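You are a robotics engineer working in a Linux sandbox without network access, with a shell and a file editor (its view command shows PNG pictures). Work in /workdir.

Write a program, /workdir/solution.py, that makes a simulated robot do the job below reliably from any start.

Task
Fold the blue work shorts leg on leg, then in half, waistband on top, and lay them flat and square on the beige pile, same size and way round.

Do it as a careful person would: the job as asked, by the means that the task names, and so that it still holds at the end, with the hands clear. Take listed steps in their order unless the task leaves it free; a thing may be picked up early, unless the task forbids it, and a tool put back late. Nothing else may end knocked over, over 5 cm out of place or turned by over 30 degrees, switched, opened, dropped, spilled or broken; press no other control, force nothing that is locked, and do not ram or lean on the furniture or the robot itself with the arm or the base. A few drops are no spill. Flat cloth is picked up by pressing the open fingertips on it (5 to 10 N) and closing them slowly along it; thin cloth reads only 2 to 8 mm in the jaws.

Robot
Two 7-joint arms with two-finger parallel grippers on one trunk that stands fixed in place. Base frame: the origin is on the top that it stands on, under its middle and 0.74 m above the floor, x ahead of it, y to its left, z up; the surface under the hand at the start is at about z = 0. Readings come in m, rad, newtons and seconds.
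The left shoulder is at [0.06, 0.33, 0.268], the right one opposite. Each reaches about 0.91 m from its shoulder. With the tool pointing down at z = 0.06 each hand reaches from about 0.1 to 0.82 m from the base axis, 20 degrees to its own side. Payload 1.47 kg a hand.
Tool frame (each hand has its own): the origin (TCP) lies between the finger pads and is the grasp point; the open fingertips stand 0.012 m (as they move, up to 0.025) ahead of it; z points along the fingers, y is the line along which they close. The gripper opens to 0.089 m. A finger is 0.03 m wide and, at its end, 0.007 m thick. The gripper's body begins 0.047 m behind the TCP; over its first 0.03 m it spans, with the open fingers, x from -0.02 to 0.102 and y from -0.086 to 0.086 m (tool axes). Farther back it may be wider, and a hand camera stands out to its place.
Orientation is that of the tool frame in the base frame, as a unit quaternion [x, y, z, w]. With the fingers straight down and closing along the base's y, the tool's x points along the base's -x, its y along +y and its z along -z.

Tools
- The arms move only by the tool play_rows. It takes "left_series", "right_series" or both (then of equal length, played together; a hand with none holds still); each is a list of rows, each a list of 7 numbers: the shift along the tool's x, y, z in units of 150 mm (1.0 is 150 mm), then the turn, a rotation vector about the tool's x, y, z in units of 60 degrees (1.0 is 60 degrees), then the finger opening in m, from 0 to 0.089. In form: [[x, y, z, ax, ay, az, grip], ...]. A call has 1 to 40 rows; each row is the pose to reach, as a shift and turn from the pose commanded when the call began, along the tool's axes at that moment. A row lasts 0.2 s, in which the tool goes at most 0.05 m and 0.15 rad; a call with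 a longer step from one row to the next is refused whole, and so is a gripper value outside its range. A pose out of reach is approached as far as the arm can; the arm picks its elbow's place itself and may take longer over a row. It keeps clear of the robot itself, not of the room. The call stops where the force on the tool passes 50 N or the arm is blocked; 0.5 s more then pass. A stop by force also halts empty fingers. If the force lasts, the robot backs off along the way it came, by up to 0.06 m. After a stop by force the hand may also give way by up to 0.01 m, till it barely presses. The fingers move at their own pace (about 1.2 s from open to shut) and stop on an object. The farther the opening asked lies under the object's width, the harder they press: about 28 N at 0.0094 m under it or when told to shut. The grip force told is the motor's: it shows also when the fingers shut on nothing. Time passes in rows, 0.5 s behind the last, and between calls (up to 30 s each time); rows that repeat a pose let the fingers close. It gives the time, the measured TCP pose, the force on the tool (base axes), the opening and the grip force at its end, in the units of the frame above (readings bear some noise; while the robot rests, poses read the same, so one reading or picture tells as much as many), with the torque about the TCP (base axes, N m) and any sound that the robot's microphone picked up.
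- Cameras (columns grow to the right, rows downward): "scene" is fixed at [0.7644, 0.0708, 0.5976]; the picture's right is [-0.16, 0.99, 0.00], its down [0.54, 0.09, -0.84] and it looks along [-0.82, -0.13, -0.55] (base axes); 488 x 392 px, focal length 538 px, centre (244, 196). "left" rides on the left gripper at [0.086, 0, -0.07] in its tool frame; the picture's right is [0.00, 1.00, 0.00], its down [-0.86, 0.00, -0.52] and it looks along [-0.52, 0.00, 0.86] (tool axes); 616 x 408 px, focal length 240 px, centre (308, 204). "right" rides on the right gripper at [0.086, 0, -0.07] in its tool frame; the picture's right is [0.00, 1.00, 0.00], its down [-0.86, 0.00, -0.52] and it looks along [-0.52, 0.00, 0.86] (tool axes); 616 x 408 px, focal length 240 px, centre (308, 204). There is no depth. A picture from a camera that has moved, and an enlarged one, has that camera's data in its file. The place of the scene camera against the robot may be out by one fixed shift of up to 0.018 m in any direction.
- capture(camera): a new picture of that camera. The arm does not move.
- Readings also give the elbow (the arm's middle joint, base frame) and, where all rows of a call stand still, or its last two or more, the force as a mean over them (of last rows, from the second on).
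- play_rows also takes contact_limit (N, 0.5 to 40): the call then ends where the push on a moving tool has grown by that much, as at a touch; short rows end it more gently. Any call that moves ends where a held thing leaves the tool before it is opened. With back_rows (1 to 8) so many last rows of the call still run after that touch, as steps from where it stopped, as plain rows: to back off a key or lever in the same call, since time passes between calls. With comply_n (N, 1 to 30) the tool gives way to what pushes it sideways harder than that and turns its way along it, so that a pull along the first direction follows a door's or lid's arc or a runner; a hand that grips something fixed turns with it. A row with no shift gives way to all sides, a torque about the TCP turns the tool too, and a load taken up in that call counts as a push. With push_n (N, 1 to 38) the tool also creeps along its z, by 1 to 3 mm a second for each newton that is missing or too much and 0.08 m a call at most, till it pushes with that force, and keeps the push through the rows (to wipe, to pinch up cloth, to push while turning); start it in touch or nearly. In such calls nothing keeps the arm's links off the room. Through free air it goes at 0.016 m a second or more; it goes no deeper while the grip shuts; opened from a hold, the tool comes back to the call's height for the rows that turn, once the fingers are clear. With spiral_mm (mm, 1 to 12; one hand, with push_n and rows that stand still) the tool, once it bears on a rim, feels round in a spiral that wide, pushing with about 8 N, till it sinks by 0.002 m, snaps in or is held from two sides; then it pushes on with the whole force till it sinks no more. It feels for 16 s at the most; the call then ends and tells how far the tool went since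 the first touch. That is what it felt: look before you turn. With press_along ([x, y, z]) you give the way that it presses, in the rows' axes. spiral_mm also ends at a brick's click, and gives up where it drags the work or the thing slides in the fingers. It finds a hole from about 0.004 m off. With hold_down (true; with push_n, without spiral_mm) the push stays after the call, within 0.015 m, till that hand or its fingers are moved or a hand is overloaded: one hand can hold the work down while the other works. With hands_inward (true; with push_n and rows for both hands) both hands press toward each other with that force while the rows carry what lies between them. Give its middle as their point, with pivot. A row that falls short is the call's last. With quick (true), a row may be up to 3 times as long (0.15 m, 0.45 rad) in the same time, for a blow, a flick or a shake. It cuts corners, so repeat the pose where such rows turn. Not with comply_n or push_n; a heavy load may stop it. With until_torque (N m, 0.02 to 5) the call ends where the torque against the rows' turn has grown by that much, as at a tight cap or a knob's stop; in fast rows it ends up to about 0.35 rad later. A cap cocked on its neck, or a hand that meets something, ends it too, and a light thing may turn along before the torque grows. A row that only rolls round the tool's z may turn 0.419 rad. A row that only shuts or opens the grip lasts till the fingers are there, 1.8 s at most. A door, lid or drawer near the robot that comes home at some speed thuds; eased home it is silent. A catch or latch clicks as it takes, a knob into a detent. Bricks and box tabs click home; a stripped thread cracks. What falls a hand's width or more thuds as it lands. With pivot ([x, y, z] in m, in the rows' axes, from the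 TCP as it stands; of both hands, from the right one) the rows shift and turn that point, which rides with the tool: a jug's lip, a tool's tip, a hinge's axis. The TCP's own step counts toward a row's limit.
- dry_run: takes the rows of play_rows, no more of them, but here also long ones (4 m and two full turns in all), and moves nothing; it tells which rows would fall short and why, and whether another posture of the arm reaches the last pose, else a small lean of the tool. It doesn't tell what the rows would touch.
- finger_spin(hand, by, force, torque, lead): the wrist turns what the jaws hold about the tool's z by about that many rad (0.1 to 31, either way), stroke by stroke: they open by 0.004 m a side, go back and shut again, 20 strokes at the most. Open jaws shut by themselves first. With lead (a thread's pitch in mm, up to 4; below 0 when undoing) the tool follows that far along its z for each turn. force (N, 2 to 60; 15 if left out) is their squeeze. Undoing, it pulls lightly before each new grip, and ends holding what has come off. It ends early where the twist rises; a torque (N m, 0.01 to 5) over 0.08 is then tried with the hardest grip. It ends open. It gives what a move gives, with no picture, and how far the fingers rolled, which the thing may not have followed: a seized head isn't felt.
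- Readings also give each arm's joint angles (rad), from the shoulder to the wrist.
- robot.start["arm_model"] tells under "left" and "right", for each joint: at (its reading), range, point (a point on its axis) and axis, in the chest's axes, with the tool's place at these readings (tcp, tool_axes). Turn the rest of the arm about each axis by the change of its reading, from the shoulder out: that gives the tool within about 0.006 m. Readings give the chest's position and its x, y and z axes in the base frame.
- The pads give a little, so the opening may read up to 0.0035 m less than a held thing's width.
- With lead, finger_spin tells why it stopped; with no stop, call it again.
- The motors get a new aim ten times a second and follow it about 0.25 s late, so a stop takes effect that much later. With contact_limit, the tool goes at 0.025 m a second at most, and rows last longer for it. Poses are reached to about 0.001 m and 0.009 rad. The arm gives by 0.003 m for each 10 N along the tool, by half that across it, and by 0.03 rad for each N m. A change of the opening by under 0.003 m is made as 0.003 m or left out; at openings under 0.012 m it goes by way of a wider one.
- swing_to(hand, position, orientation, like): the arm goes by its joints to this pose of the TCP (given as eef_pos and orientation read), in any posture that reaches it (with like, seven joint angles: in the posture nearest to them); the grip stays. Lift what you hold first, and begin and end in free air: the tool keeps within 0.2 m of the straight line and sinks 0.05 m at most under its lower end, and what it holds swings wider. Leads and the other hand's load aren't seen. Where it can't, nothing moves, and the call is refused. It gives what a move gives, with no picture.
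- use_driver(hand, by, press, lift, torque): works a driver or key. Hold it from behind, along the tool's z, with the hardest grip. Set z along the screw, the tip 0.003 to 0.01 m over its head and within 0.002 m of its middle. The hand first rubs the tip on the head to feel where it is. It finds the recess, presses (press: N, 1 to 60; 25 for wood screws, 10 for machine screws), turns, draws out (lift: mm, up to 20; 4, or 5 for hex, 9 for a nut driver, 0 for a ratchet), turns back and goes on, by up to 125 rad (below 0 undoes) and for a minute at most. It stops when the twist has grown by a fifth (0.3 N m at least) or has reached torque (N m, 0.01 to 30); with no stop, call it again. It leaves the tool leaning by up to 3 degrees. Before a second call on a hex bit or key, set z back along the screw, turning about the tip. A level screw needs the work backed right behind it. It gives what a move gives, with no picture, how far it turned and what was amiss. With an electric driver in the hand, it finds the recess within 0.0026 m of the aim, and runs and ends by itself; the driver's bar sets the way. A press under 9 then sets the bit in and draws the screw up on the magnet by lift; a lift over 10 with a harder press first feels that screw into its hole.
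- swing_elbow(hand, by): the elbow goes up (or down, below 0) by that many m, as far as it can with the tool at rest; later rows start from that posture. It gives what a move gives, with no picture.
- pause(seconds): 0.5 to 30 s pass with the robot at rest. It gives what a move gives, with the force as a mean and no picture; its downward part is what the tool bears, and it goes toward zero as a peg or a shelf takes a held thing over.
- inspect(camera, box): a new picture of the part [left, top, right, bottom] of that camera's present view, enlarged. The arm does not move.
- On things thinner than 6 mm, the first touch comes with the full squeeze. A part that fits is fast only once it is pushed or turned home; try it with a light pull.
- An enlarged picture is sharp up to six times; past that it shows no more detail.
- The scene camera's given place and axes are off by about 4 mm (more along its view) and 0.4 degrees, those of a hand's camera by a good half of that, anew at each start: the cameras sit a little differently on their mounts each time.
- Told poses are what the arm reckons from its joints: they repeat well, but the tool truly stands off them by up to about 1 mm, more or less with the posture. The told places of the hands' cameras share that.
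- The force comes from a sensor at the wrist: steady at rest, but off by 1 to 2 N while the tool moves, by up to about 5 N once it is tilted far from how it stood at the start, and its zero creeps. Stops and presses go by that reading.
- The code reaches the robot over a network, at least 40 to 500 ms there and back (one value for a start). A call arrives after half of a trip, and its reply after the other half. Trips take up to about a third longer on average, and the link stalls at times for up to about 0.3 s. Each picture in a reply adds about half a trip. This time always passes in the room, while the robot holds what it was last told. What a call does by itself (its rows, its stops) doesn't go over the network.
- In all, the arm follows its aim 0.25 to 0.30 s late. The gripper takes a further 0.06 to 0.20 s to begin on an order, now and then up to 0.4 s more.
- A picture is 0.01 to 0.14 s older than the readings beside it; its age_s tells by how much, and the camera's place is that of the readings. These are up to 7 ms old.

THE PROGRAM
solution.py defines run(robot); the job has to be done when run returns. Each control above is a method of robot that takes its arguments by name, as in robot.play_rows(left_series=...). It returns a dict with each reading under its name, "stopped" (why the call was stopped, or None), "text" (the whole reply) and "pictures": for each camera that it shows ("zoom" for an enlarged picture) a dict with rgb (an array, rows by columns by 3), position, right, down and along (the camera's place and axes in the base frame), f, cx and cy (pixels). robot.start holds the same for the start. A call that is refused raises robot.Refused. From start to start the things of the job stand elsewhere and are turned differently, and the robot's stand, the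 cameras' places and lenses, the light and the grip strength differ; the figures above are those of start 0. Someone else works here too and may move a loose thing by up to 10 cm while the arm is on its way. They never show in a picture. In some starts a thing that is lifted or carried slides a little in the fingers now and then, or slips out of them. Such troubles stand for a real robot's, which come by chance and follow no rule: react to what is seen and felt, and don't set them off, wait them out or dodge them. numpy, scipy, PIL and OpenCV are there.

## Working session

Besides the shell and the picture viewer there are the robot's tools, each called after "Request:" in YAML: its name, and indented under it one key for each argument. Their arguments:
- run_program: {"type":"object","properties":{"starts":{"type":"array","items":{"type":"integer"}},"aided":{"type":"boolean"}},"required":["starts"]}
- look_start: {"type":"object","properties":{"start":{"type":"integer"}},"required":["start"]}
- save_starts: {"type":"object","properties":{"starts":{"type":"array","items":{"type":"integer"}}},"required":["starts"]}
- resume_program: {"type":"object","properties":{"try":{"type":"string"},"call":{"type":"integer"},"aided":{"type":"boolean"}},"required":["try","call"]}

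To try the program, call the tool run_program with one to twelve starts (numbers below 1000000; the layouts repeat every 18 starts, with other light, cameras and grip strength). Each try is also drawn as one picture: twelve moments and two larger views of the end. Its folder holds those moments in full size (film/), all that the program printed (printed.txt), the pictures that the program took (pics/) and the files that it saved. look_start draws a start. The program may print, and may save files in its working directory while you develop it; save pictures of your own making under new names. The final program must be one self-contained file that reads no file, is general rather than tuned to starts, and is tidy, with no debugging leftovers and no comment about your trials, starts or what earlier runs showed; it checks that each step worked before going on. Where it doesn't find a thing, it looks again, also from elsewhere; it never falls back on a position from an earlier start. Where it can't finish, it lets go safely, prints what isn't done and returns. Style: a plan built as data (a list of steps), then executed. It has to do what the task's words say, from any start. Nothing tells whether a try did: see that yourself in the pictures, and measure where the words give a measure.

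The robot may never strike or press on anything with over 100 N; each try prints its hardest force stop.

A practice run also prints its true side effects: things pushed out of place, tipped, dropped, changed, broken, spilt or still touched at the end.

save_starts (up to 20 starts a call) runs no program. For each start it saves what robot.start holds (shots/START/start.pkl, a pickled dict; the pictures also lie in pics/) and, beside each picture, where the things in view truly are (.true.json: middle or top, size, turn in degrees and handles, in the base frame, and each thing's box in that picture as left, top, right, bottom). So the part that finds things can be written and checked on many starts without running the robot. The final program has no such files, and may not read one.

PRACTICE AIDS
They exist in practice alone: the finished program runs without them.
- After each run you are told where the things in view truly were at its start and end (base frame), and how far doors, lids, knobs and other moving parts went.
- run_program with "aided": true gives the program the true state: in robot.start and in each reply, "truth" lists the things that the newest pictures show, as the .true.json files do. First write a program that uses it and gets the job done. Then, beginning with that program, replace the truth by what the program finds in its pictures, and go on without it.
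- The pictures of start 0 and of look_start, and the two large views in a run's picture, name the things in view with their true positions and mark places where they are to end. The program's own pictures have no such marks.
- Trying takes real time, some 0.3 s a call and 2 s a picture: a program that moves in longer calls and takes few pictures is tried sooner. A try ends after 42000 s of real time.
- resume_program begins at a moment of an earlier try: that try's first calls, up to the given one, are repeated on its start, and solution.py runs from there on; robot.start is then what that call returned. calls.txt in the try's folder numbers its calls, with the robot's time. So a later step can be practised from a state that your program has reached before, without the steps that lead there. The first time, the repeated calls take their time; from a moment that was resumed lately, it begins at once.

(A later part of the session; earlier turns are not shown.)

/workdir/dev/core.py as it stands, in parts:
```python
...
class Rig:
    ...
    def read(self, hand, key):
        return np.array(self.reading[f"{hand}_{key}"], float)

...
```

View /tmp/m1.png

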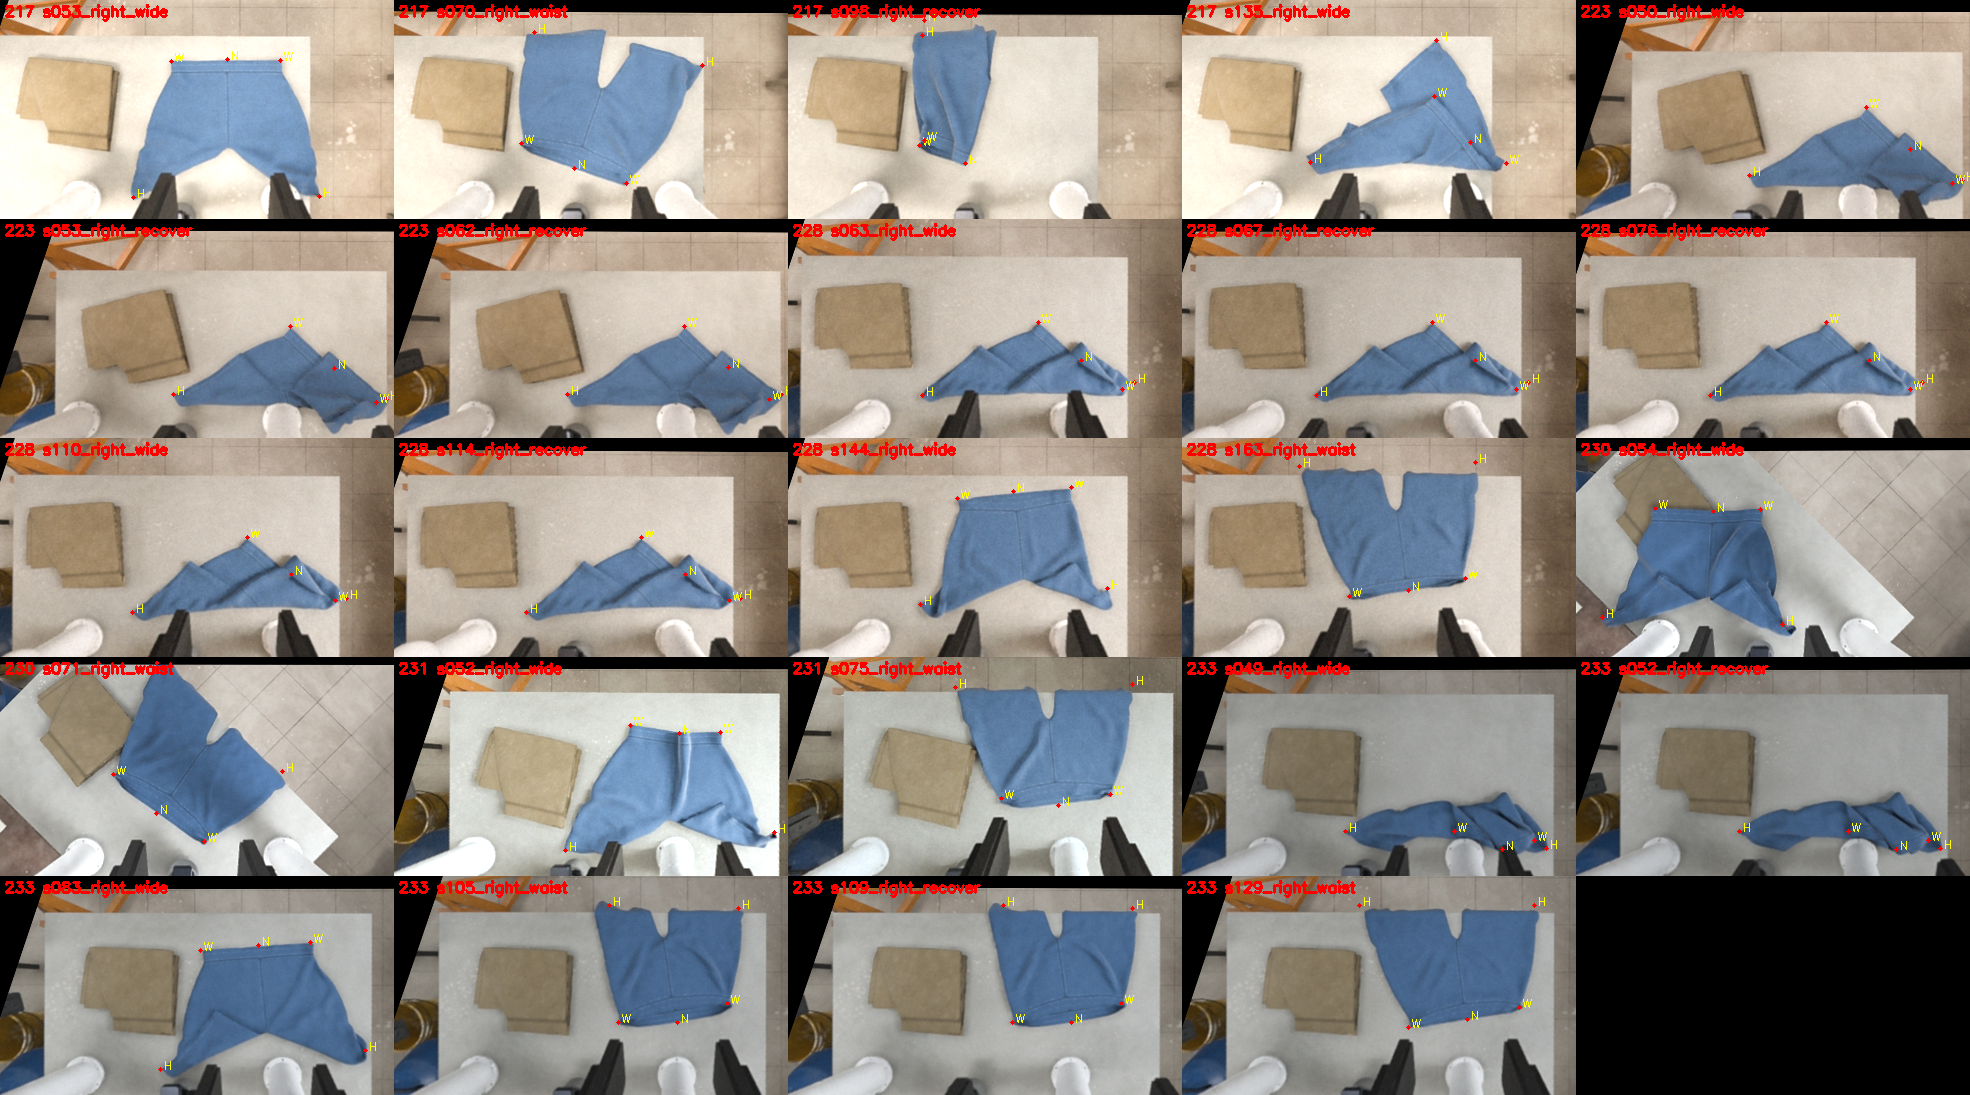

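View /tmp/m.png

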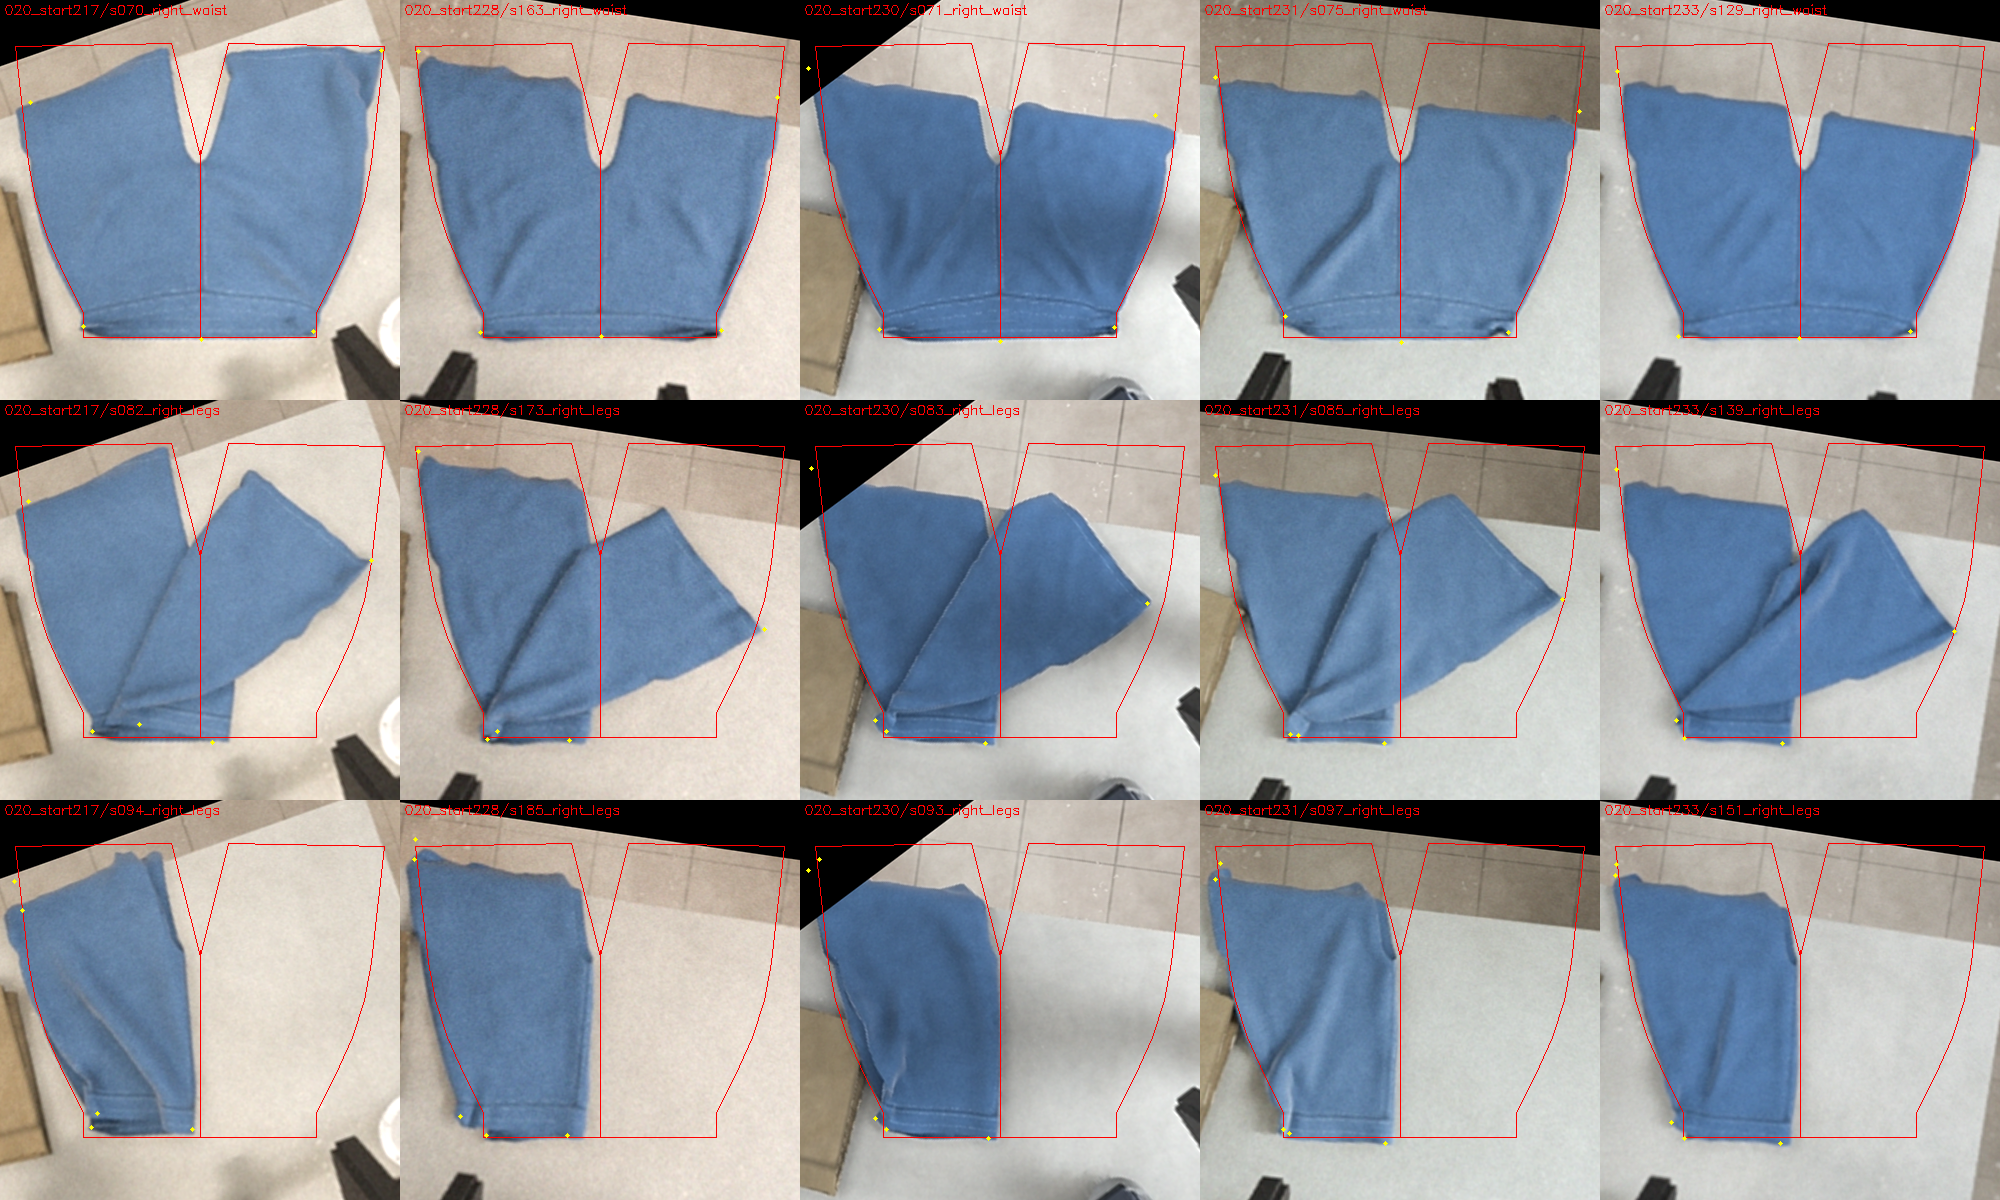

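```bash
cd /workdir; for r in 228 223 233; do echo $r; grep -E "\] (==|pic|took|span|tip|pinch|stretch|TROUBLE)" runs/020_start$r/log.txt | sed "s/'own_corners'://; s/'lies_open.*//" | cut -c1-230 | head -75; done
```

```text
228
[0 t0.0] == look_round
[5 t11.6] pic s005_left_round { [[0.293, -0.07, 0.002], [0.286, -0.194, 0.001], [0.289, -0.137, 0.013], [0.244, -0.102, 0.001]], 'neck': [0.293, -0.249, 0.034], 
[6 t11.6] pic s006_right_round { [[0.293, -0.07, 0.002], [0.286, -0.194, 0.001], [0.289, -0.137, 0.013], [0.244, -0.102, 0.001]], 'neck': [0.293, -0.249, 0.034], 
[7 t14.6] == hang_by_hems
[11 t23.0] pinch {'right': (array([0.269, 0.007, 0.034]), array([ 1.3, -0.7,  6.8]), np.float64(5.7))}
[17 t33.3] pic s017_left_hang { [[0.481, -0.138, 0.679], [0.353, -0.087, 0.341], [0.431, -0.177, 0.419], [0.329, -0.076, 0.655]], 'neck': [0.337, -0.226, 0.581], 
[19 t35.1] pic s019_left_hang { [[0.482, -0.137, 0.68], [0.356, -0.092, 0.34], [0.436, -0.175, 0.419], [0.329, -0.076, 0.655]], 'neck': [0.34, -0.226, 0.58], 
[19 t35.1] tip1 [ 0.365 -0.135  0.375]
[21 t36.4] pic s021_left_hang { [[0.481, -0.138, 0.679], [0.356, -0.087, 0.34], [0.432, -0.176, 0.419], [0.33, -0.076, 0.655]], 'neck': [0.337, -0.225, 0.581], 
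[21 t36.4] tip2 [ 0.342 -0.171  0.385]
[24 t43.9] took 4.7
[24 t43.9] span 0.45488656827829066
[29 t53.5] pic s029_right_hang { [[0.349, -0.14, 0.229], [0.347, -0.189, 0.88], [0.447, -0.25, 0.483], [0.386, -0.134, 0.258]], 'neck': [0.304, -0.226, 0.382], 
[31 t55.1] pic s031_right_hang { [[0.347, -0.126, 0.228], [0.347, -0.189, 0.88], [0.445, -0.237, 0.481], [0.378, -0.135, 0.257]], 'neck': [0.292, -0.234, 0.383], 
[31 t55.1] tip1 [ 0.336 -0.112  0.23 ]
[33 t57.0] pic s033_right_hang { [[0.352, -0.158, 0.228], [0.347, -0.189, 0.88], [0.438, -0.219, 0.479], [0.378, -0.17, 0.257]], 'neck': [0.282, -0.249, 0.387], 
[33 t57.0] tip2 [ 0.345 -0.146  0.235]
[35 t64.7] took 4.4
[35 t64.7] span 0.6041435342697958
[39 t73.8] pic s039_left_hang { [[0.391, -0.137, 0.888], [0.338, -0.1, 0.181], [0.368, -0.316, 0.508], [0.362, -0.154, 0.86]], 'neck': [0.378, -0.234, 0.687], 
[41 t75.3] pic s041_left_hang { [[0.392, -0.138, 0.887], [0.332, -0.071, 0.184], [0.409, -0.291, 0.502], [0.362, -0.154, 0.86]], 'neck': [0.384, -0.22, 0.683], 
[41 t75.3] tip1 [ 0.292 -0.175  0.17 ]
[43 t78.8] pic s043_left_hang { [[0.391, -0.137, 0.887], [0.333, -0.101, 0.18], [0.427, -0.292, 0.507], [0.362, -0.154, 0.86]], 'neck': [0.391, -0.221, 0.685], 
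[43 t78.8] tip2 [ 0.33  -0.103  0.185]
[46 t90.0] took 2.9
[46 t90.0] span 0.6578678438713964
[46 t90.0] == spread_by_hems
[49 t97.8] stretch 0.30393392193569824 1.25
[50 t98.7] stretch 0.30893392193569824 1.6
[51 t99.5] stretch 0.31393392193569825 1.6
[52 t100.3] stretch 0.31893392193569825 2.0
[53 t101.2] stretch 0.32393392193569825 2.25
[54 t102.0] stretch 0.32893392193569826 2.7
[63 t120.7] pic s063_right_wide { [[0.181, -0.542, 0.006], [0.137, 0.157, 0.014], [0.38, -0.227, 0.006], [0.157, -0.505, 0.032]], 'neck': [0.252, -0.37, 0.001], 
[64 t120.7] pic s064_left_wide { [[0.181, -0.542, 0.006], [0.137, 0.157, 0.014], [0.38, -0.227, 0.006], [0.157, -0.505, 0.032]], 'neck': [0.252, -0.37, 0.001], 
[64 t120.7] TROUBLE the waistband does not lie flat
[64 t120.7] == recover
[67 t124.5] pic s067_right_recover { [[0.181, -0.542, 0.006], [0.137, 0.157, 0.014], [0.38, -0.227, 0.006], [0.157, -0.505, 0.032]], 'neck': [0.252, -0.37, 0.001], 
[68 t124.5] pic s068_left_recover { [[0.181, -0.542, 0.006], [0.137, 0.157, 0.014], [0.38, -0.227, 0.006], [0.157, -0.505, 0.032]], 'neck': [0.252, -0.37, 0.001], 
[68 t124.5] == hang_by_hems
[72 t129.1] TROUBLE a hand fell short of its place
[72 t129.1] == recover
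[76 t134.2] pic s076_right_recover { [[0.181, -0.542, 0.006], [0.137, 0.157, 0.014], [0.38, -0.227, 0.006], [0.157, -0.505, 0.032]], 'neck': [0.252, -0.37, 0.001], 
[77 t134.2] pic s077_left_recover { [[0.181, -0.542, 0.006], [0.137, 0.157, 0.014], [0.38, -0.227, 0.006], [0.157, -0.505, 0.032]], 'neck': [0.252, -0.37, 0.001], 
[77 t134.2] == hang_by_hems
[81 t144.8] pinch {'right': (array([ 0.159, -0.49 ,  0.031]), array([0.1, 0.9, 7. ]), np.float64(6.8))}
[87 t155.3] pic s087_left_hang { [[0.403, -0.166, 0.876], [0.424, -0.099, 0.188], [0.488, -0.204, 0.497], [0.389, -0.14, 0.865]], 'neck': [0.443, -0.161, 0.681], 
[90 t157.8] pic s090_left_hang { [[0.403, -0.166, 0.876], [0.422, -0.097, 0.187], [0.488, -0.203, 0.497], [0.388, -0.14, 0.865]], 'neck': [0.443, -0.161, 0.681], 
[90 t157.8] tip1 [ 0.397 -0.143  0.18 ]
[92 t160.6] pic s092_left_hang { [[0.403, -0.166, 0.877], [0.422, -0.096, 0.188], [0.488, -0.2, 0.497], [0.388, -0.14, 0.865]], 'neck': [0.443, -0.16, 0.681], 
[92 t160.6] tip2 [ 0.41  -0.094  0.2  ]
[94 t168.9] took 2.9
[94 t168.9] span 0.6360230970648786
[94 t168.9] == spread_by_hems
[96 t175.4] stretch 0.29301154853243927 1.2
[97 t176.2] stretch 0.2980115485324393 1.5
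[98 t177.0] stretch 0.3030115485324393 1.75
[99 t177.8] stretch 0.3080115485324393 2.1
[100 t178.6] stretch 0.3130115485324393 2.5
[110 t197.8] pic s110_right_wide { [[0.189, -0.545, 0.009], [0.143, 0.163, 0.007], [0.39, -0.216, 0.006], [0.183, -0.506, 0.025]], 'neck': [0.268, -0.363, 0.001], 
[111 t197.8] pic s111_left_wide { [[0.189, -0.545, 0.009], [0.143, 0.163, 0.007], [0.39, -0.216, 0.006], [0.183, -0.506, 0.025]], 'neck': [0.268, -0.363, 0.001], 
[111 t197.8] TROUBLE the waistband does not lie flat
[111 t197.8] == recover
[114 t200.6] pic s114_right_recover { [[0.189, -0.545, 0.009], [0.143, 0.163, 0.007], [0.39, -0.216, 0.006], [0.183, -0.506, 0.025]], 'neck': [0.268, -0.363, 0.001], 
[115 t200.6] pic s115_left_recover { [[0.189, -0.545, 0.009], [0.143, 0.163, 0.007], [0.39, -0.216, 0.006], [0.183, -0.506, 0.025]], 'neck': [0.268, -0.363, 0.001], 
[115 t200.6] == hang_by_hems
[120 t215.1] pinch {'right': (array([0.17 , 0.112, 0.029]), array([-2.7, -0.3,  8.5]), np.float64(3.9))}
[124 t223.2] pic s124_left_hang { [[0.366, -0.184, 0.175], [0.42, -0.107, 0.875], [0.448, -0.066, 0.402], [0.375, -0.224, 0.21]], 'neck': [0.304, -0.12, 0.322], 
[126 t224.8] pic s126_left_hang { [[0.369, -0.198, 0.176], [0.42, -0.107, 0.874], [0.45, -0.075, 0.4], [0.378, -0.237, 0.212]], 'neck': [0.306, -0.131, 0.321], 
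[126 t224.8] tip1 [ 0.362 -0.167  0.19 ]
[128 t227.8] pic s128_left_hang { [[0.389, -0.187, 0.175], [0.418, -0.106, 0.875], [0.452, -0.062, 0.403], [0.397, -0.226, 0.21]], 'neck': [0.314, -0.127, 0.32], 
[128 t227.8] tip2 [ 0.373 -0.147  0.205]
[130 t232.8] took 2.9
[130 t232.8] span 0.6327251931130924
[130 t232.8] == spread_by_hems
223
[0 t0.0] == look_round
[5 t12.3] pic s005_left_round { [[0.221, -0.186, 0.001], [0.205, -0.31, 0.001], [0.212, -0.252, 0.013], [0.17, -0.214, 0.001]], 'neck': [0.208, -0.365, 0.033], 
[6 t12.3] pic s006_right_round { [[0.221, -0.186, 0.001], [0.205, -0.31, 0.001], [0.212, -0.252, 0.013], [0.17, -0.214, 0.001]], 'neck': [0.208, -0.365, 0.033], 
[7 t15.8] == hang_by_hems
[12 t26.8] pinch {'right': (array([ 0.199, -0.098,  0.032]), array([-0.2, -0.5,  7.5]), np.float64(6.3))}
[16 t35.7] pic s016_left_hang { [[0.463, -0.21, 0.702], [0.494, -0.181, 0.331], [0.463, -0.328, 0.392], [0.439, -0.176, 0.651]], 'neck': [0.356, -0.3, 0.55], 
[19 t39.1] pic s019_left_hang { [[0.464, -0.209, 0.703], [0.496, -0.182, 0.332], [0.464, -0.327, 0.392], [0.44, -0.175, 0.651]], 'neck': [0.356, -0.297, 0.549], 
[19 t39.1] tip1 [ 0.477 -0.174  0.335]
[21 t40.9] pic s021_left_hang { [[0.464, -0.209, 0.703], [0.498, -0.179, 0.332], [0.464, -0.325, 0.392], [0.44, -0.175, 0.652]], 'neck': [0.357, -0.297, 0.549], 
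[21 t40.9] tip2 [ 0.476 -0.169  0.335]
[23 t49.5] took 3.3
[23 t49.5] span 0.5155496581319786
[30 t62.5] pic s030_right_hang { [[0.304, -0.215, 0.172], [0.323, -0.24, 0.889], [0.212, -0.126, 0.425], [0.28, -0.234, 0.204]], 'neck': [0.374, -0.135, 0.329], 
[32 t64.5] pic s032_right_hang { [[0.312, -0.209, 0.172], [0.322, -0.24, 0.889], [0.23, -0.164, 0.416], [0.294, -0.241, 0.203]], 'neck': [0.387, -0.147, 0.33], 
[32 t64.5] tip1 [ 0.312 -0.202  0.175]
[34 t67.8] pic s034_right_hang { [[0.307, -0.187, 0.174], [0.323, -0.24, 0.889], [0.228, -0.184, 0.415], [0.285, -0.216, 0.204]], 'neck': [0.384, -0.134, 0.332], 
[34 t67.8] tip2 [ 0.311 -0.222  0.185]
[36 t76.9] took 4.1000000000000005
[36 t76.9] span 0.6537076487238007
[36 t76.9] == spread_by_hems
[38 t86.4] stretch 0.30185382436190034 1.65
[39 t87.3] stretch 0.30685382436190034 1.95
[40 t88.6] stretch 0.31185382436190034 1.7999999999999998
[41 t89.6] stretch 0.31685382436190035 2.3
[42 t90.6] stretch 0.32185382436190035 2.6
[50 t107.8] pic s050_right_wide { [[0.124, -0.677, 0.012], [0.141, 0.026, 0.01], [0.364, -0.36, 0.012], [0.113, -0.642, 0.008]], 'neck': [0.228, -0.505, 0.003], 
[51 t107.8] pic s051_left_wide { [[0.124, -0.677, 0.012], [0.141, 0.026, 0.01], [0.364, -0.36, 0.012], [0.113, -0.642, 0.008]], 'neck': [0.228, -0.505, 0.003], 
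[51 t107.8] TROUBLE the waistband does not lie flat
[51 t107.8] == recover
[53 t110.6] pic s053_right_recover { [[0.124, -0.677, 0.012], [0.141, 0.026, 0.01], [0.364, -0.36, 0.012], [0.113, -0.642, 0.008]], 'neck': [0.228, -0.505, 0.003], 
[54 t110.6] pic s054_left_recover { [[0.124, -0.677, 0.012], [0.141, 0.026, 0.01], [0.364, -0.36, 0.012], [0.113, -0.642, 0.008]], 'neck': [0.228, -0.505, 0.003], 
[54 t110.6] == hang_by_hems
[58 t125.8] pinch {'right': (array([ 0.143, -0.634,  0.028]), array([-1.8, -0.1,  6.9]), np.float64(1.5))}
[59 t131.0] TROUBLE the cloth slipped out
[59 t131.0] == recover
[62 t135.2] pic s062_right_recover { [[0.141, -0.678, 0.013], [0.141, 0.026, 0.01], [0.365, -0.359, 0.012], [0.126, -0.639, 0.002]], 'neck': [0.231, -0.504, 0.003], 
[63 t135.2] pic s063_left_recover { [[0.141, -0.678, 0.013], [0.141, 0.026, 0.01], [0.365, -0.359, 0.012], [0.126, -0.639, 0.002]], 'neck': [0.231, -0.504, 0.003], 
[63 t135.2] == hang_by_hems
[67 t146.0] pinch {'right': (array([ 0.134, -0.652,  0.027]), array([ 1.5, -0.1,  5.2]), np.float64(7.0))}
[73 t158.1] pic s073_left_hang { [[0.439, -0.261, 0.878], [0.468, -0.188, 0.143], [0.359, -0.199, 0.186], [0.503, -0.354, 0.41]], 'neck': [0.379, -0.309, 0.314], 
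[76 t161.5] pic s076_left_hang { [[0.438, -0.261, 0.878], [0.471, -0.195, 0.143], [0.361, -0.209, 0.185], [0.511, -0.344, 0.41]], 'neck': [0.382, -0.316, 0.315], 
[76 t161.5] tip1 [ 0.342 -0.417  0.08 ]
[79 t166.6] pic s079_left_hang { [[0.439, -0.261, 0.878], [0.485, -0.206, 0.142], [0.364, -0.244, 0.184], [0.515, -0.336, 0.41]], 'neck': [0.383, -0.329, 0.317], 
[79 t166.6] tip2 [ 0.436 -0.254  0.17 ]
[81 t176.2] took 1.1
[81 t176.2] span 0.6665921841726019
[81 t176.2] == spread_by_hems
[82 t182.3] TROUBLE the cloth slipped out
[82 t182.3] == recover
[84 t188.3] == hang_by_hems
[86 t190.4] pic s086_left_hang { [[0.434, -0.261, 0.883], [0.461, -0.181, 0.156], [0.348, -0.193, 0.19], [0.53, -0.355, 0.42]], 'neck': [0.407, -0.317, 0.316], 
[89 t193.8] pic s089_left_hang { [[0.434, -0.261, 0.883], [0.482, -0.229, 0.154], [0.366, -0.191, 0.189], [0.501, -0.354, 0.413]], 'neck': [0.371, -0.326, 0.32], 
[89 t193.8] tip1 [ 0.356 -0.412  0.08 ]
[91 t197.8] pic s091_left_hang { [[0.434, -0.261, 0.883], [0.464, -0.194, 0.155], [0.371, -0.242, 0.191], [0.518, -0.332, 0.413]], 'neck': [0.383, -0.336, 0.321], 
[91 t197.8] tip2 [ 0.446 -0.249  0.175]
[93 t205.1] took 0.0
[97 t212.0] pic s097_left_hang { [[0.425, -0.239, 0.867], [0.482, -0.209, 0.162], [0.356, -0.211, 0.199], [0.533, -0.36, 0.427]], 'neck': [0.404, -0.338, 0.328], 
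[99 t214.1] pic s099_left_hang { [[0.425, -0.239, 0.867], [0.483, -0.232, 0.16], [0.355, -0.233, 0.197], [0.532, -0.339, 0.424]], 'neck': [0.4, -0.355, 0.331], 
[99 t214.1] tip1 [ 0.338 -0.417  0.105]
[102 t218.7] pic s102_left_hang { [[0.425, -0.239, 0.867], [0.477, -0.227, 0.159], [0.353, -0.236, 0.198], [0.537, -0.338, 0.425]], 'neck': [0.406, -0.353, 0.33], 
[102 t218.7] tip2 [ 0.468 -0.244  0.165]
[104 t224.6] took 0.0
[108 t233.8] pic s108_left_hang { [[0.435, -0.288, 0.868], [0.489, -0.196, 0.161], [0.379, -0.165, 0.197], [0.495, -0.341, 0.422]], 'neck': [0.372, -0.293, 0.327], 
[110 t236.6] pic s110_left_hang { [[0.435, -0.288, 0.868], [0.495, -0.203, 0.161], [0.388, -0.157, 0.197], [0.484, -0.345, 0.42]], 'neck': [0.366, -0.285, 0.327], 
[110 t236.6] tip1 [ 0.384 -0.415  0.08 ]
[112 t240.4] pic s112_left_hang { [[0.435, -0.287, 0.868], [0.491, -0.186, 0.162], [0.386, -0.227, 0.201], [0.496, -0.34, 0.422]], 'neck': [0.37, -0.305, 0.329], 
[112 t240.4] tip2 [ 0.442 -0.264  0.165]
[114 t245.4] took 0.0
[118 t253.2] pic s118_left_hang { [[0.434, -0.261, 0.883], [0.476, -0.213, 0.148], [0.354, -0.209, 0.187], [0.52, -0.331, 0.412]], 'neck': [0.388, -0.336, 0.319], 
[120 t255.2] pic s120_left_hang { [[0.435, -0.261, 0.883], [0.472, -0.196, 0.149], [0.351, -0.201, 0.188], [0.525, -0.331, 0.413]], 'neck': [0.395, -0.328, 0.317], 
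[120 t255.2] tip1 [ 0.339 -0.416  0.08 ]
[123 t260.3] pic s123_left_hang { [[0.435, -0.261, 0.883], [0.466, -0.197, 0.149], [0.365, -0.247, 0.189], [0.525, -0.321, 0.412]], 'neck': [0.394, -0.34, 0.32], 
[123 t260.3] tip2 [ 0.434 -0.257  0.165]
[125 t267.7] took 0.0
[129 t274.6] pic s129_left_hang { [[0.426, -0.239, 0.867], [0.478, -0.207, 0.158], [0.346, -0.24, 0.198], [0.55, -0.326, 0.428]], 'neck': [0.422, -0.35, 0.329], 
233
[0 t0.0] == look_round
[5 t13.1] pic s005_left_round { [[0.29, -0.166, 0.002], [0.32, -0.287, 0.001], [0.306, -0.231, 0.013], [0.253, -0.211, 0.001]], 'neck': [0.343, -0.337, 0.034], 
[6 t13.1] pic s006_right_round { [[0.29, -0.166, 0.002], [0.32, -0.287, 0.001], [0.306, -0.231, 0.013], [0.253, -0.211, 0.001]], 'neck': [0.343, -0.337, 0.034], 
[7 t17.4] == hang_by_hems
[12 t29.9] pinch {'right': (array([ 0.234, -0.099,  0.033]), array([ 0.1, -0.4,  7.7]), np.float64(9.6))}
[16 t39.4] pic s016_left_hang { [[0.524, -0.304, 0.7], [0.407, -0.22, 0.341], [0.477, -0.346, 0.407], [0.394, -0.194, 0.655]], 'neck': [0.369, -0.346, 0.567], 
[19 t43.6] pic s019_left_hang { [[0.525, -0.302, 0.7], [0.405, -0.224, 0.34], [0.478, -0.338, 0.406], [0.392, -0.195, 0.655]], 'neck': [0.371, -0.348, 0.567], 
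[19 t43.6] tip1 [ 0.4  -0.23  0.36]
[21 t46.0] pic s021_left_hang { [[0.525, -0.302, 0.7], [0.404, -0.226, 0.34], [0.479, -0.339, 0.406], [0.392, -0.195, 0.655]], 'neck': [0.373, -0.349, 0.567], 
[21 t46.0] tip2 [ 0.4  -0.23  0.36]
[23 t55.5] took 3.3
[23 t55.5] span 0.4792229230744289
[30 t70.0] pic s030_right_hang { [[0.329, -0.29, 0.197], [0.328, -0.237, 0.897], [0.384, -0.249, 0.424], [0.35, -0.296, 0.225]], 'neck': [0.294, -0.362, 0.342], 
[32 t72.6] pic s032_right_hang { [[0.331, -0.257, 0.193], [0.328, -0.236, 0.897], [0.384, -0.25, 0.425], [0.354, -0.262, 0.22]], 'neck': [0.281, -0.366, 0.345], 
[32 t72.6] tip1 [ 0.315 -0.238  0.195]
[34 t76.0] pic s034_right_hang { [[0.34, -0.23, 0.192], [0.327, -0.236, 0.897], [0.389, -0.221, 0.427], [0.363, -0.228, 0.219]], 'neck': [0.307, -0.348, 0.339], 
[34 t76.0] tip2 [ 0.319 -0.254  0.195]
[36 t83.5] took 3.9
[36 t83.5] span 0.6439547266695074
[36 t83.5] == spread_by_hems
[38 t91.8] stretch 0.29697736333475366 1.75
[39 t93.0] stretch 0.30197736333475367 2.15
[40 t94.3] stretch 0.3069773633347537 2.4000000000000004
[41 t95.5] stretch 0.3119773633347537 2.6
[49 t112.6] pic s049_right_wide { [[0.089, -0.603, 0.02], [0.145, 0.059, 0.013], [0.143, -0.3, 0.031], [0.114, -0.563, 0.022]], 'neck': [0.086, -0.459, 0.016], 
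[50 t112.6] pic s050_left_wide { [[0.089, -0.603, 0.02], [0.145, 0.059, 0.013], [0.143, -0.3, 0.031], [0.114, -0.563, 0.022]], 'neck': [0.086, -0.459, 0.016], 
[50 t112.6] TROUBLE the waistband does not lie flat
[50 t112.6] == recover
[52 t116.5] pic s052_right_recover { [[0.089, -0.603, 0.02], [0.145, 0.059, 0.013], [0.143, -0.3, 0.031], [0.114, -0.563, 0.022]], 'neck': [0.086, -0.459, 0.016], 
[53 t116.5] pic s053_left_recover { [[0.089, -0.603, 0.02], [0.145, 0.059, 0.013], [0.143, -0.3, 0.031], [0.114, -0.563, 0.022]], 'neck': [0.086, -0.459, 0.016], 
[53 t116.5] == hang_by_hems
[57 t128.7] pinch {'right': (array([ 0.138, -0.581,  0.027]), array([0.1, 0.6, 7.3]), np.float64(10.5))}
[63 t141.7] pic s063_left_hang { [[0.436, -0.314, 0.858], [0.443, -0.282, 0.16], [0.451, -0.275, 0.202], [0.518, -0.264, 0.436]], 'neck': [0.418, -0.168, 0.353], 
[66 t145.8] pic s066_left_hang { [[0.436, -0.314, 0.858], [0.441, -0.285, 0.16], [0.45, -0.28, 0.202], [0.519, -0.269, 0.436]], 'neck': [0.423, -0.169, 0.353], 
[66 t145.8] tip1 [ 0.393 -0.398  0.13 ]
[68 t150.0] pic s068_left_hang { [[0.436, -0.314, 0.858], [0.433, -0.298, 0.161], [0.448, -0.282, 0.202], [0.52, -0.281, 0.436]], 'neck': [0.438, -0.169, 0.352], 
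[68 t150.0] tip2 [ 0.43  -0.294  0.16 ]
[70 t156.3] took 2.4
[70 t156.3] span 0.6778777249622531
[70 t156.3] == spread_by_hems
[72 t163.3] stretch 0.31393886248112657 1.55
[73 t164.6] stretch 0.3189388624811266 1.7
[74 t165.9] stretch 0.3239388624811266 2.4
[75 t167.1] stretch 0.3289388624811266 2.55
[83 t185.3] pic s083_right_wide { [[0.145, -0.606, 0.001], [0.083, 0.069, 0.011], [0.475, -0.063, 0.006], [0.499, -0.424, 0.01]], 'neck': [0.492, -0.252, 0.003], 
[84 t185.3] pic s084_left_wide { [[0.145, -0.606, 0.001], [0.083, 0.069, 0.011], [0.475, -0.063, 0.006], [0.499, -0.424, 0.01]], 'neck': [0.492, -0.252, 0.003], 
[84 t185.3] == lay_by_waist
[88 t199.9] pinch {'left': (array([ 0.454, -0.083,  0.029]), array([-1.6, -1.8,  7.2]), np.float64(5.7)), 'right': (array([ 0.478, -0.425,  0.027]), array([-1.6, -0.6,  6.5]), np.float64(9.6))}
[90 t208.7] stretch 0.16967115366304267 0.6024211263401401
[91 t209.9] stretch 0.17967115366304268 1.4917223816355363
[93 t213.2] stretch 0.18467115366304268 3.484410836725583
[94 t213.2] pic s094_scene_waist { [[0.531, -0.557, 0.067], [0.366, -0.15, 0.078], [0.45, -0.108, 0.518], [0.514, -0.475, 0.523]], 'neck': [0.493, -0.294, 0.54], 
[105 t238.1] pic s105_right_waist { [[0.613, -0.536, -0.158], [0.623, -0.11, -0.084], [0.235, -0.141, 0.021], [0.298, -0.502, 0.023]], 'neck': [0.238, -0.336, 0.005], 
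[106 t238.1] pic s106_left_waist { [[0.613, -0.536, -0.158], [0.623, -0.11, -0.084], [0.235, -0.141, 0.021], [0.298, -0.502, 0.023]], 'neck': [0.238, -0.336, 0.005], 
[106 t238.1] TROUBLE the legs do not lie flat
[106 t238.1] == recover
[109 t243.2] pic s109_right_recover { [[0.613, -0.536, -0.158], [0.623, -0.11, -0.084], [0.235, -0.141, 0.021], [0.298, -0.502, 0.023]], 'neck': [0.238, -0.336, 0.005], 
[110 t243.2] pic s110_left_recover { [[0.613, -0.536, -0.158], [0.623, -0.11, -0.084], [0.235, -0.141, 0.021], [0.298, -0.502, 0.023]], 'neck': [0.238, -0.336, 0.005], 
[110 t243.2] == lay_by_waist
[114 t260.6] pinch {'left': (array([ 0.254, -0.153,  0.029]), array([-0.3, -2.4,  6.4]), np.float64(6.8999999999999995)), 'right': (array([ 0.311, -0.5  ,  0.028]), array([1.1, 1.3, 7. ]), np.float64(7.2))}
[116 t270.2] stretch 0.17389167831367125 0.9268849564782511
[117 t271.4] stretch 0.17889167831367125 1.856623978605971
[118 t272.7] stretch 0.18389167831367126 3.953621552231116
[119 t272.7] pic s119_scene_waist { [[0.563, -0.538, 0.08], [0.479, -0.065, 0.08], [0.444, -0.112, 0.529], [0.512, -0.475, 0.532]], 'neck': [0.46, -0.308, 0.522], 
[129 t296.2] pic s129_right_waist { [[0.621, -0.562, -0.141], [0.624, 0.013, -0.06], [0.22, -0.149, 0.015], [0.285, -0.514, 0.018]], 'neck': [0.246, -0.341, 0.002], 
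[130 t296.2] pic s130_left_waist { [[0.621, -0.562, -0.141], [0.624, 0.013, -0.06], [0.22, -0.149, 0.015], [0.285, -0.514, 0.018]], 'neck': [0.246, -0.341, 0.002], 
[130 t296.2] == fold_legs
[133 t305.6] pinch {'right': (array([ 0.302, -0.501,  0.028]), array([0.1, 2.2, 9.2]), np.float64(7.2))}
[139 t318.0] pic s139_right_legs { [[0.453, -0.56, 0.014], [0.627, 0.015, -0.058], [0.219, -0.158, 0.014], [0.245, -0.142, 0.035]], 'neck': [0.235, -0.314, 0.023], 
[140 t318.0] pic s140_left_legs { [[0.453, -0.56, 0.014], [0.627, 0.015, -0.058], [0.219, -0.158, 0.014], [0.245, -0.142, 0.035]], 'neck': [0.235, -0.314, 0.023], 
[144 t330.6] pinch {'right': (array([ 0.456, -0.539,  0.027]), array([0.5, 1.5, 5.7]), np.float64(3.6))}
[151 t348.1] pic s151_right_legs { [[0.635, 0.016, -0.038], [0.617, 0.014, -0.061], [0.219, -0.159, 0.014], [0.241, -0.134, 0.016]], 'neck': [0.235, -0.312, 0.022], 
[152 t348.1] pic s152_left_legs { [[0.635, 0.016, -0.038], [0.617, 0.014, -0.061], [0.219, -0.159, 0.014], [0.241, -0.134, 0.016]], 'neck': [0.235, -0.312, 0.022], 
[152 t348.1] == fold_onto_pile
[155 t360.7] pinch {'left': (array([ 0.474, -0.08 ,  0.03 ]), array([-0.8, -2.4,  9.9]), np.float64(13.2)), 'right': (array([ 0.506, -0.275,  0.032]), array([-0.7,  1. , 10.3]), np.float64(11.1))}
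```

```bash
cd /workdir; cat > /tmp/takes.py <<'E'
import sys,glob,re,numpy as np
np.set_printoptions(precision=3,suppress=True,linewidth=200)
rows=[]
for f in sorted(glob.glob('/workdir/runs/01[1-9]*/log.txt')+glob.glob('/workdir/runs/02*/log.txt')):
    L=open(f).read().split('\n')
    def truth(l):
        m=re.search(r"'own_corners': (\[\[.*?\]\])",l); return np.array(eval(m[1])) if m else None
    for i,l in enumerate(L):
        if '] took' not in l: continue
        w=float(l.split()[-1])
        pre=[truth(x) for x in L[:i] if '] pic' in x and '_hang' in x][-3:]
        if pre[-1] is None: continue
        C=pre[-1]; tip=[x for x in L[:i] if '] tip2' in x][-1]; tip=np.array(tip.split('tip2')[1].strip(' []').split(),float)
        pl=[x for x in L[:i] if '  . play' in x][-1]; m=re.search(r' ([lr]) p\[([^\]]*)\]',pl); tcp=np.array(m[2].split(),float)
        low=C[:,2].argmin(); o=np.argsort(C[:,2])[1]
        nxt=next((x for x in L[i:] if '] pic' in x and truth(x) is not None),None)
        out='?'
        if nxt:
            D=truth(nxt); out=f"after {np.linalg.norm(D[low]-D[o]):.3f} "+nxt.split()[3][-5:]
        tr=next((x for x in L[i+1:] if 'TROUBLE' in x or '] took' in x or '== lay_by' in x),'')
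        span=L[i+1].split()[-1][:5] if 'span' in L[i+1] else '-'
        sw=np.ptp(np.array([p[low] for p in pre if p is not None]),axis=0)
        rows.append((C[o,2]-C[low,2],f"{f[14:26]} {m[1]} {'HHWW'[low]}{'HHWW'[o]} d{C[o]-C[low]} tip-H{tip-C[low]} tcp-H z{tcp[2]-C[low,2]:.3f} sw{sw[:2]} w{w:.1f} span {span} {out} {tr.split(']')[-1][:26] if 'took' not in tr else ''}"))
for _,r in sorted(rows): print(r)
E
python3 /tmp/takes.py
```

```text
Traceback (most recent call last):
  File "/tmp/takes.py", line 12, in <module>
    if pre[-1] is None: continue
       ~~~^^^^
IndexError: list index out of range
```

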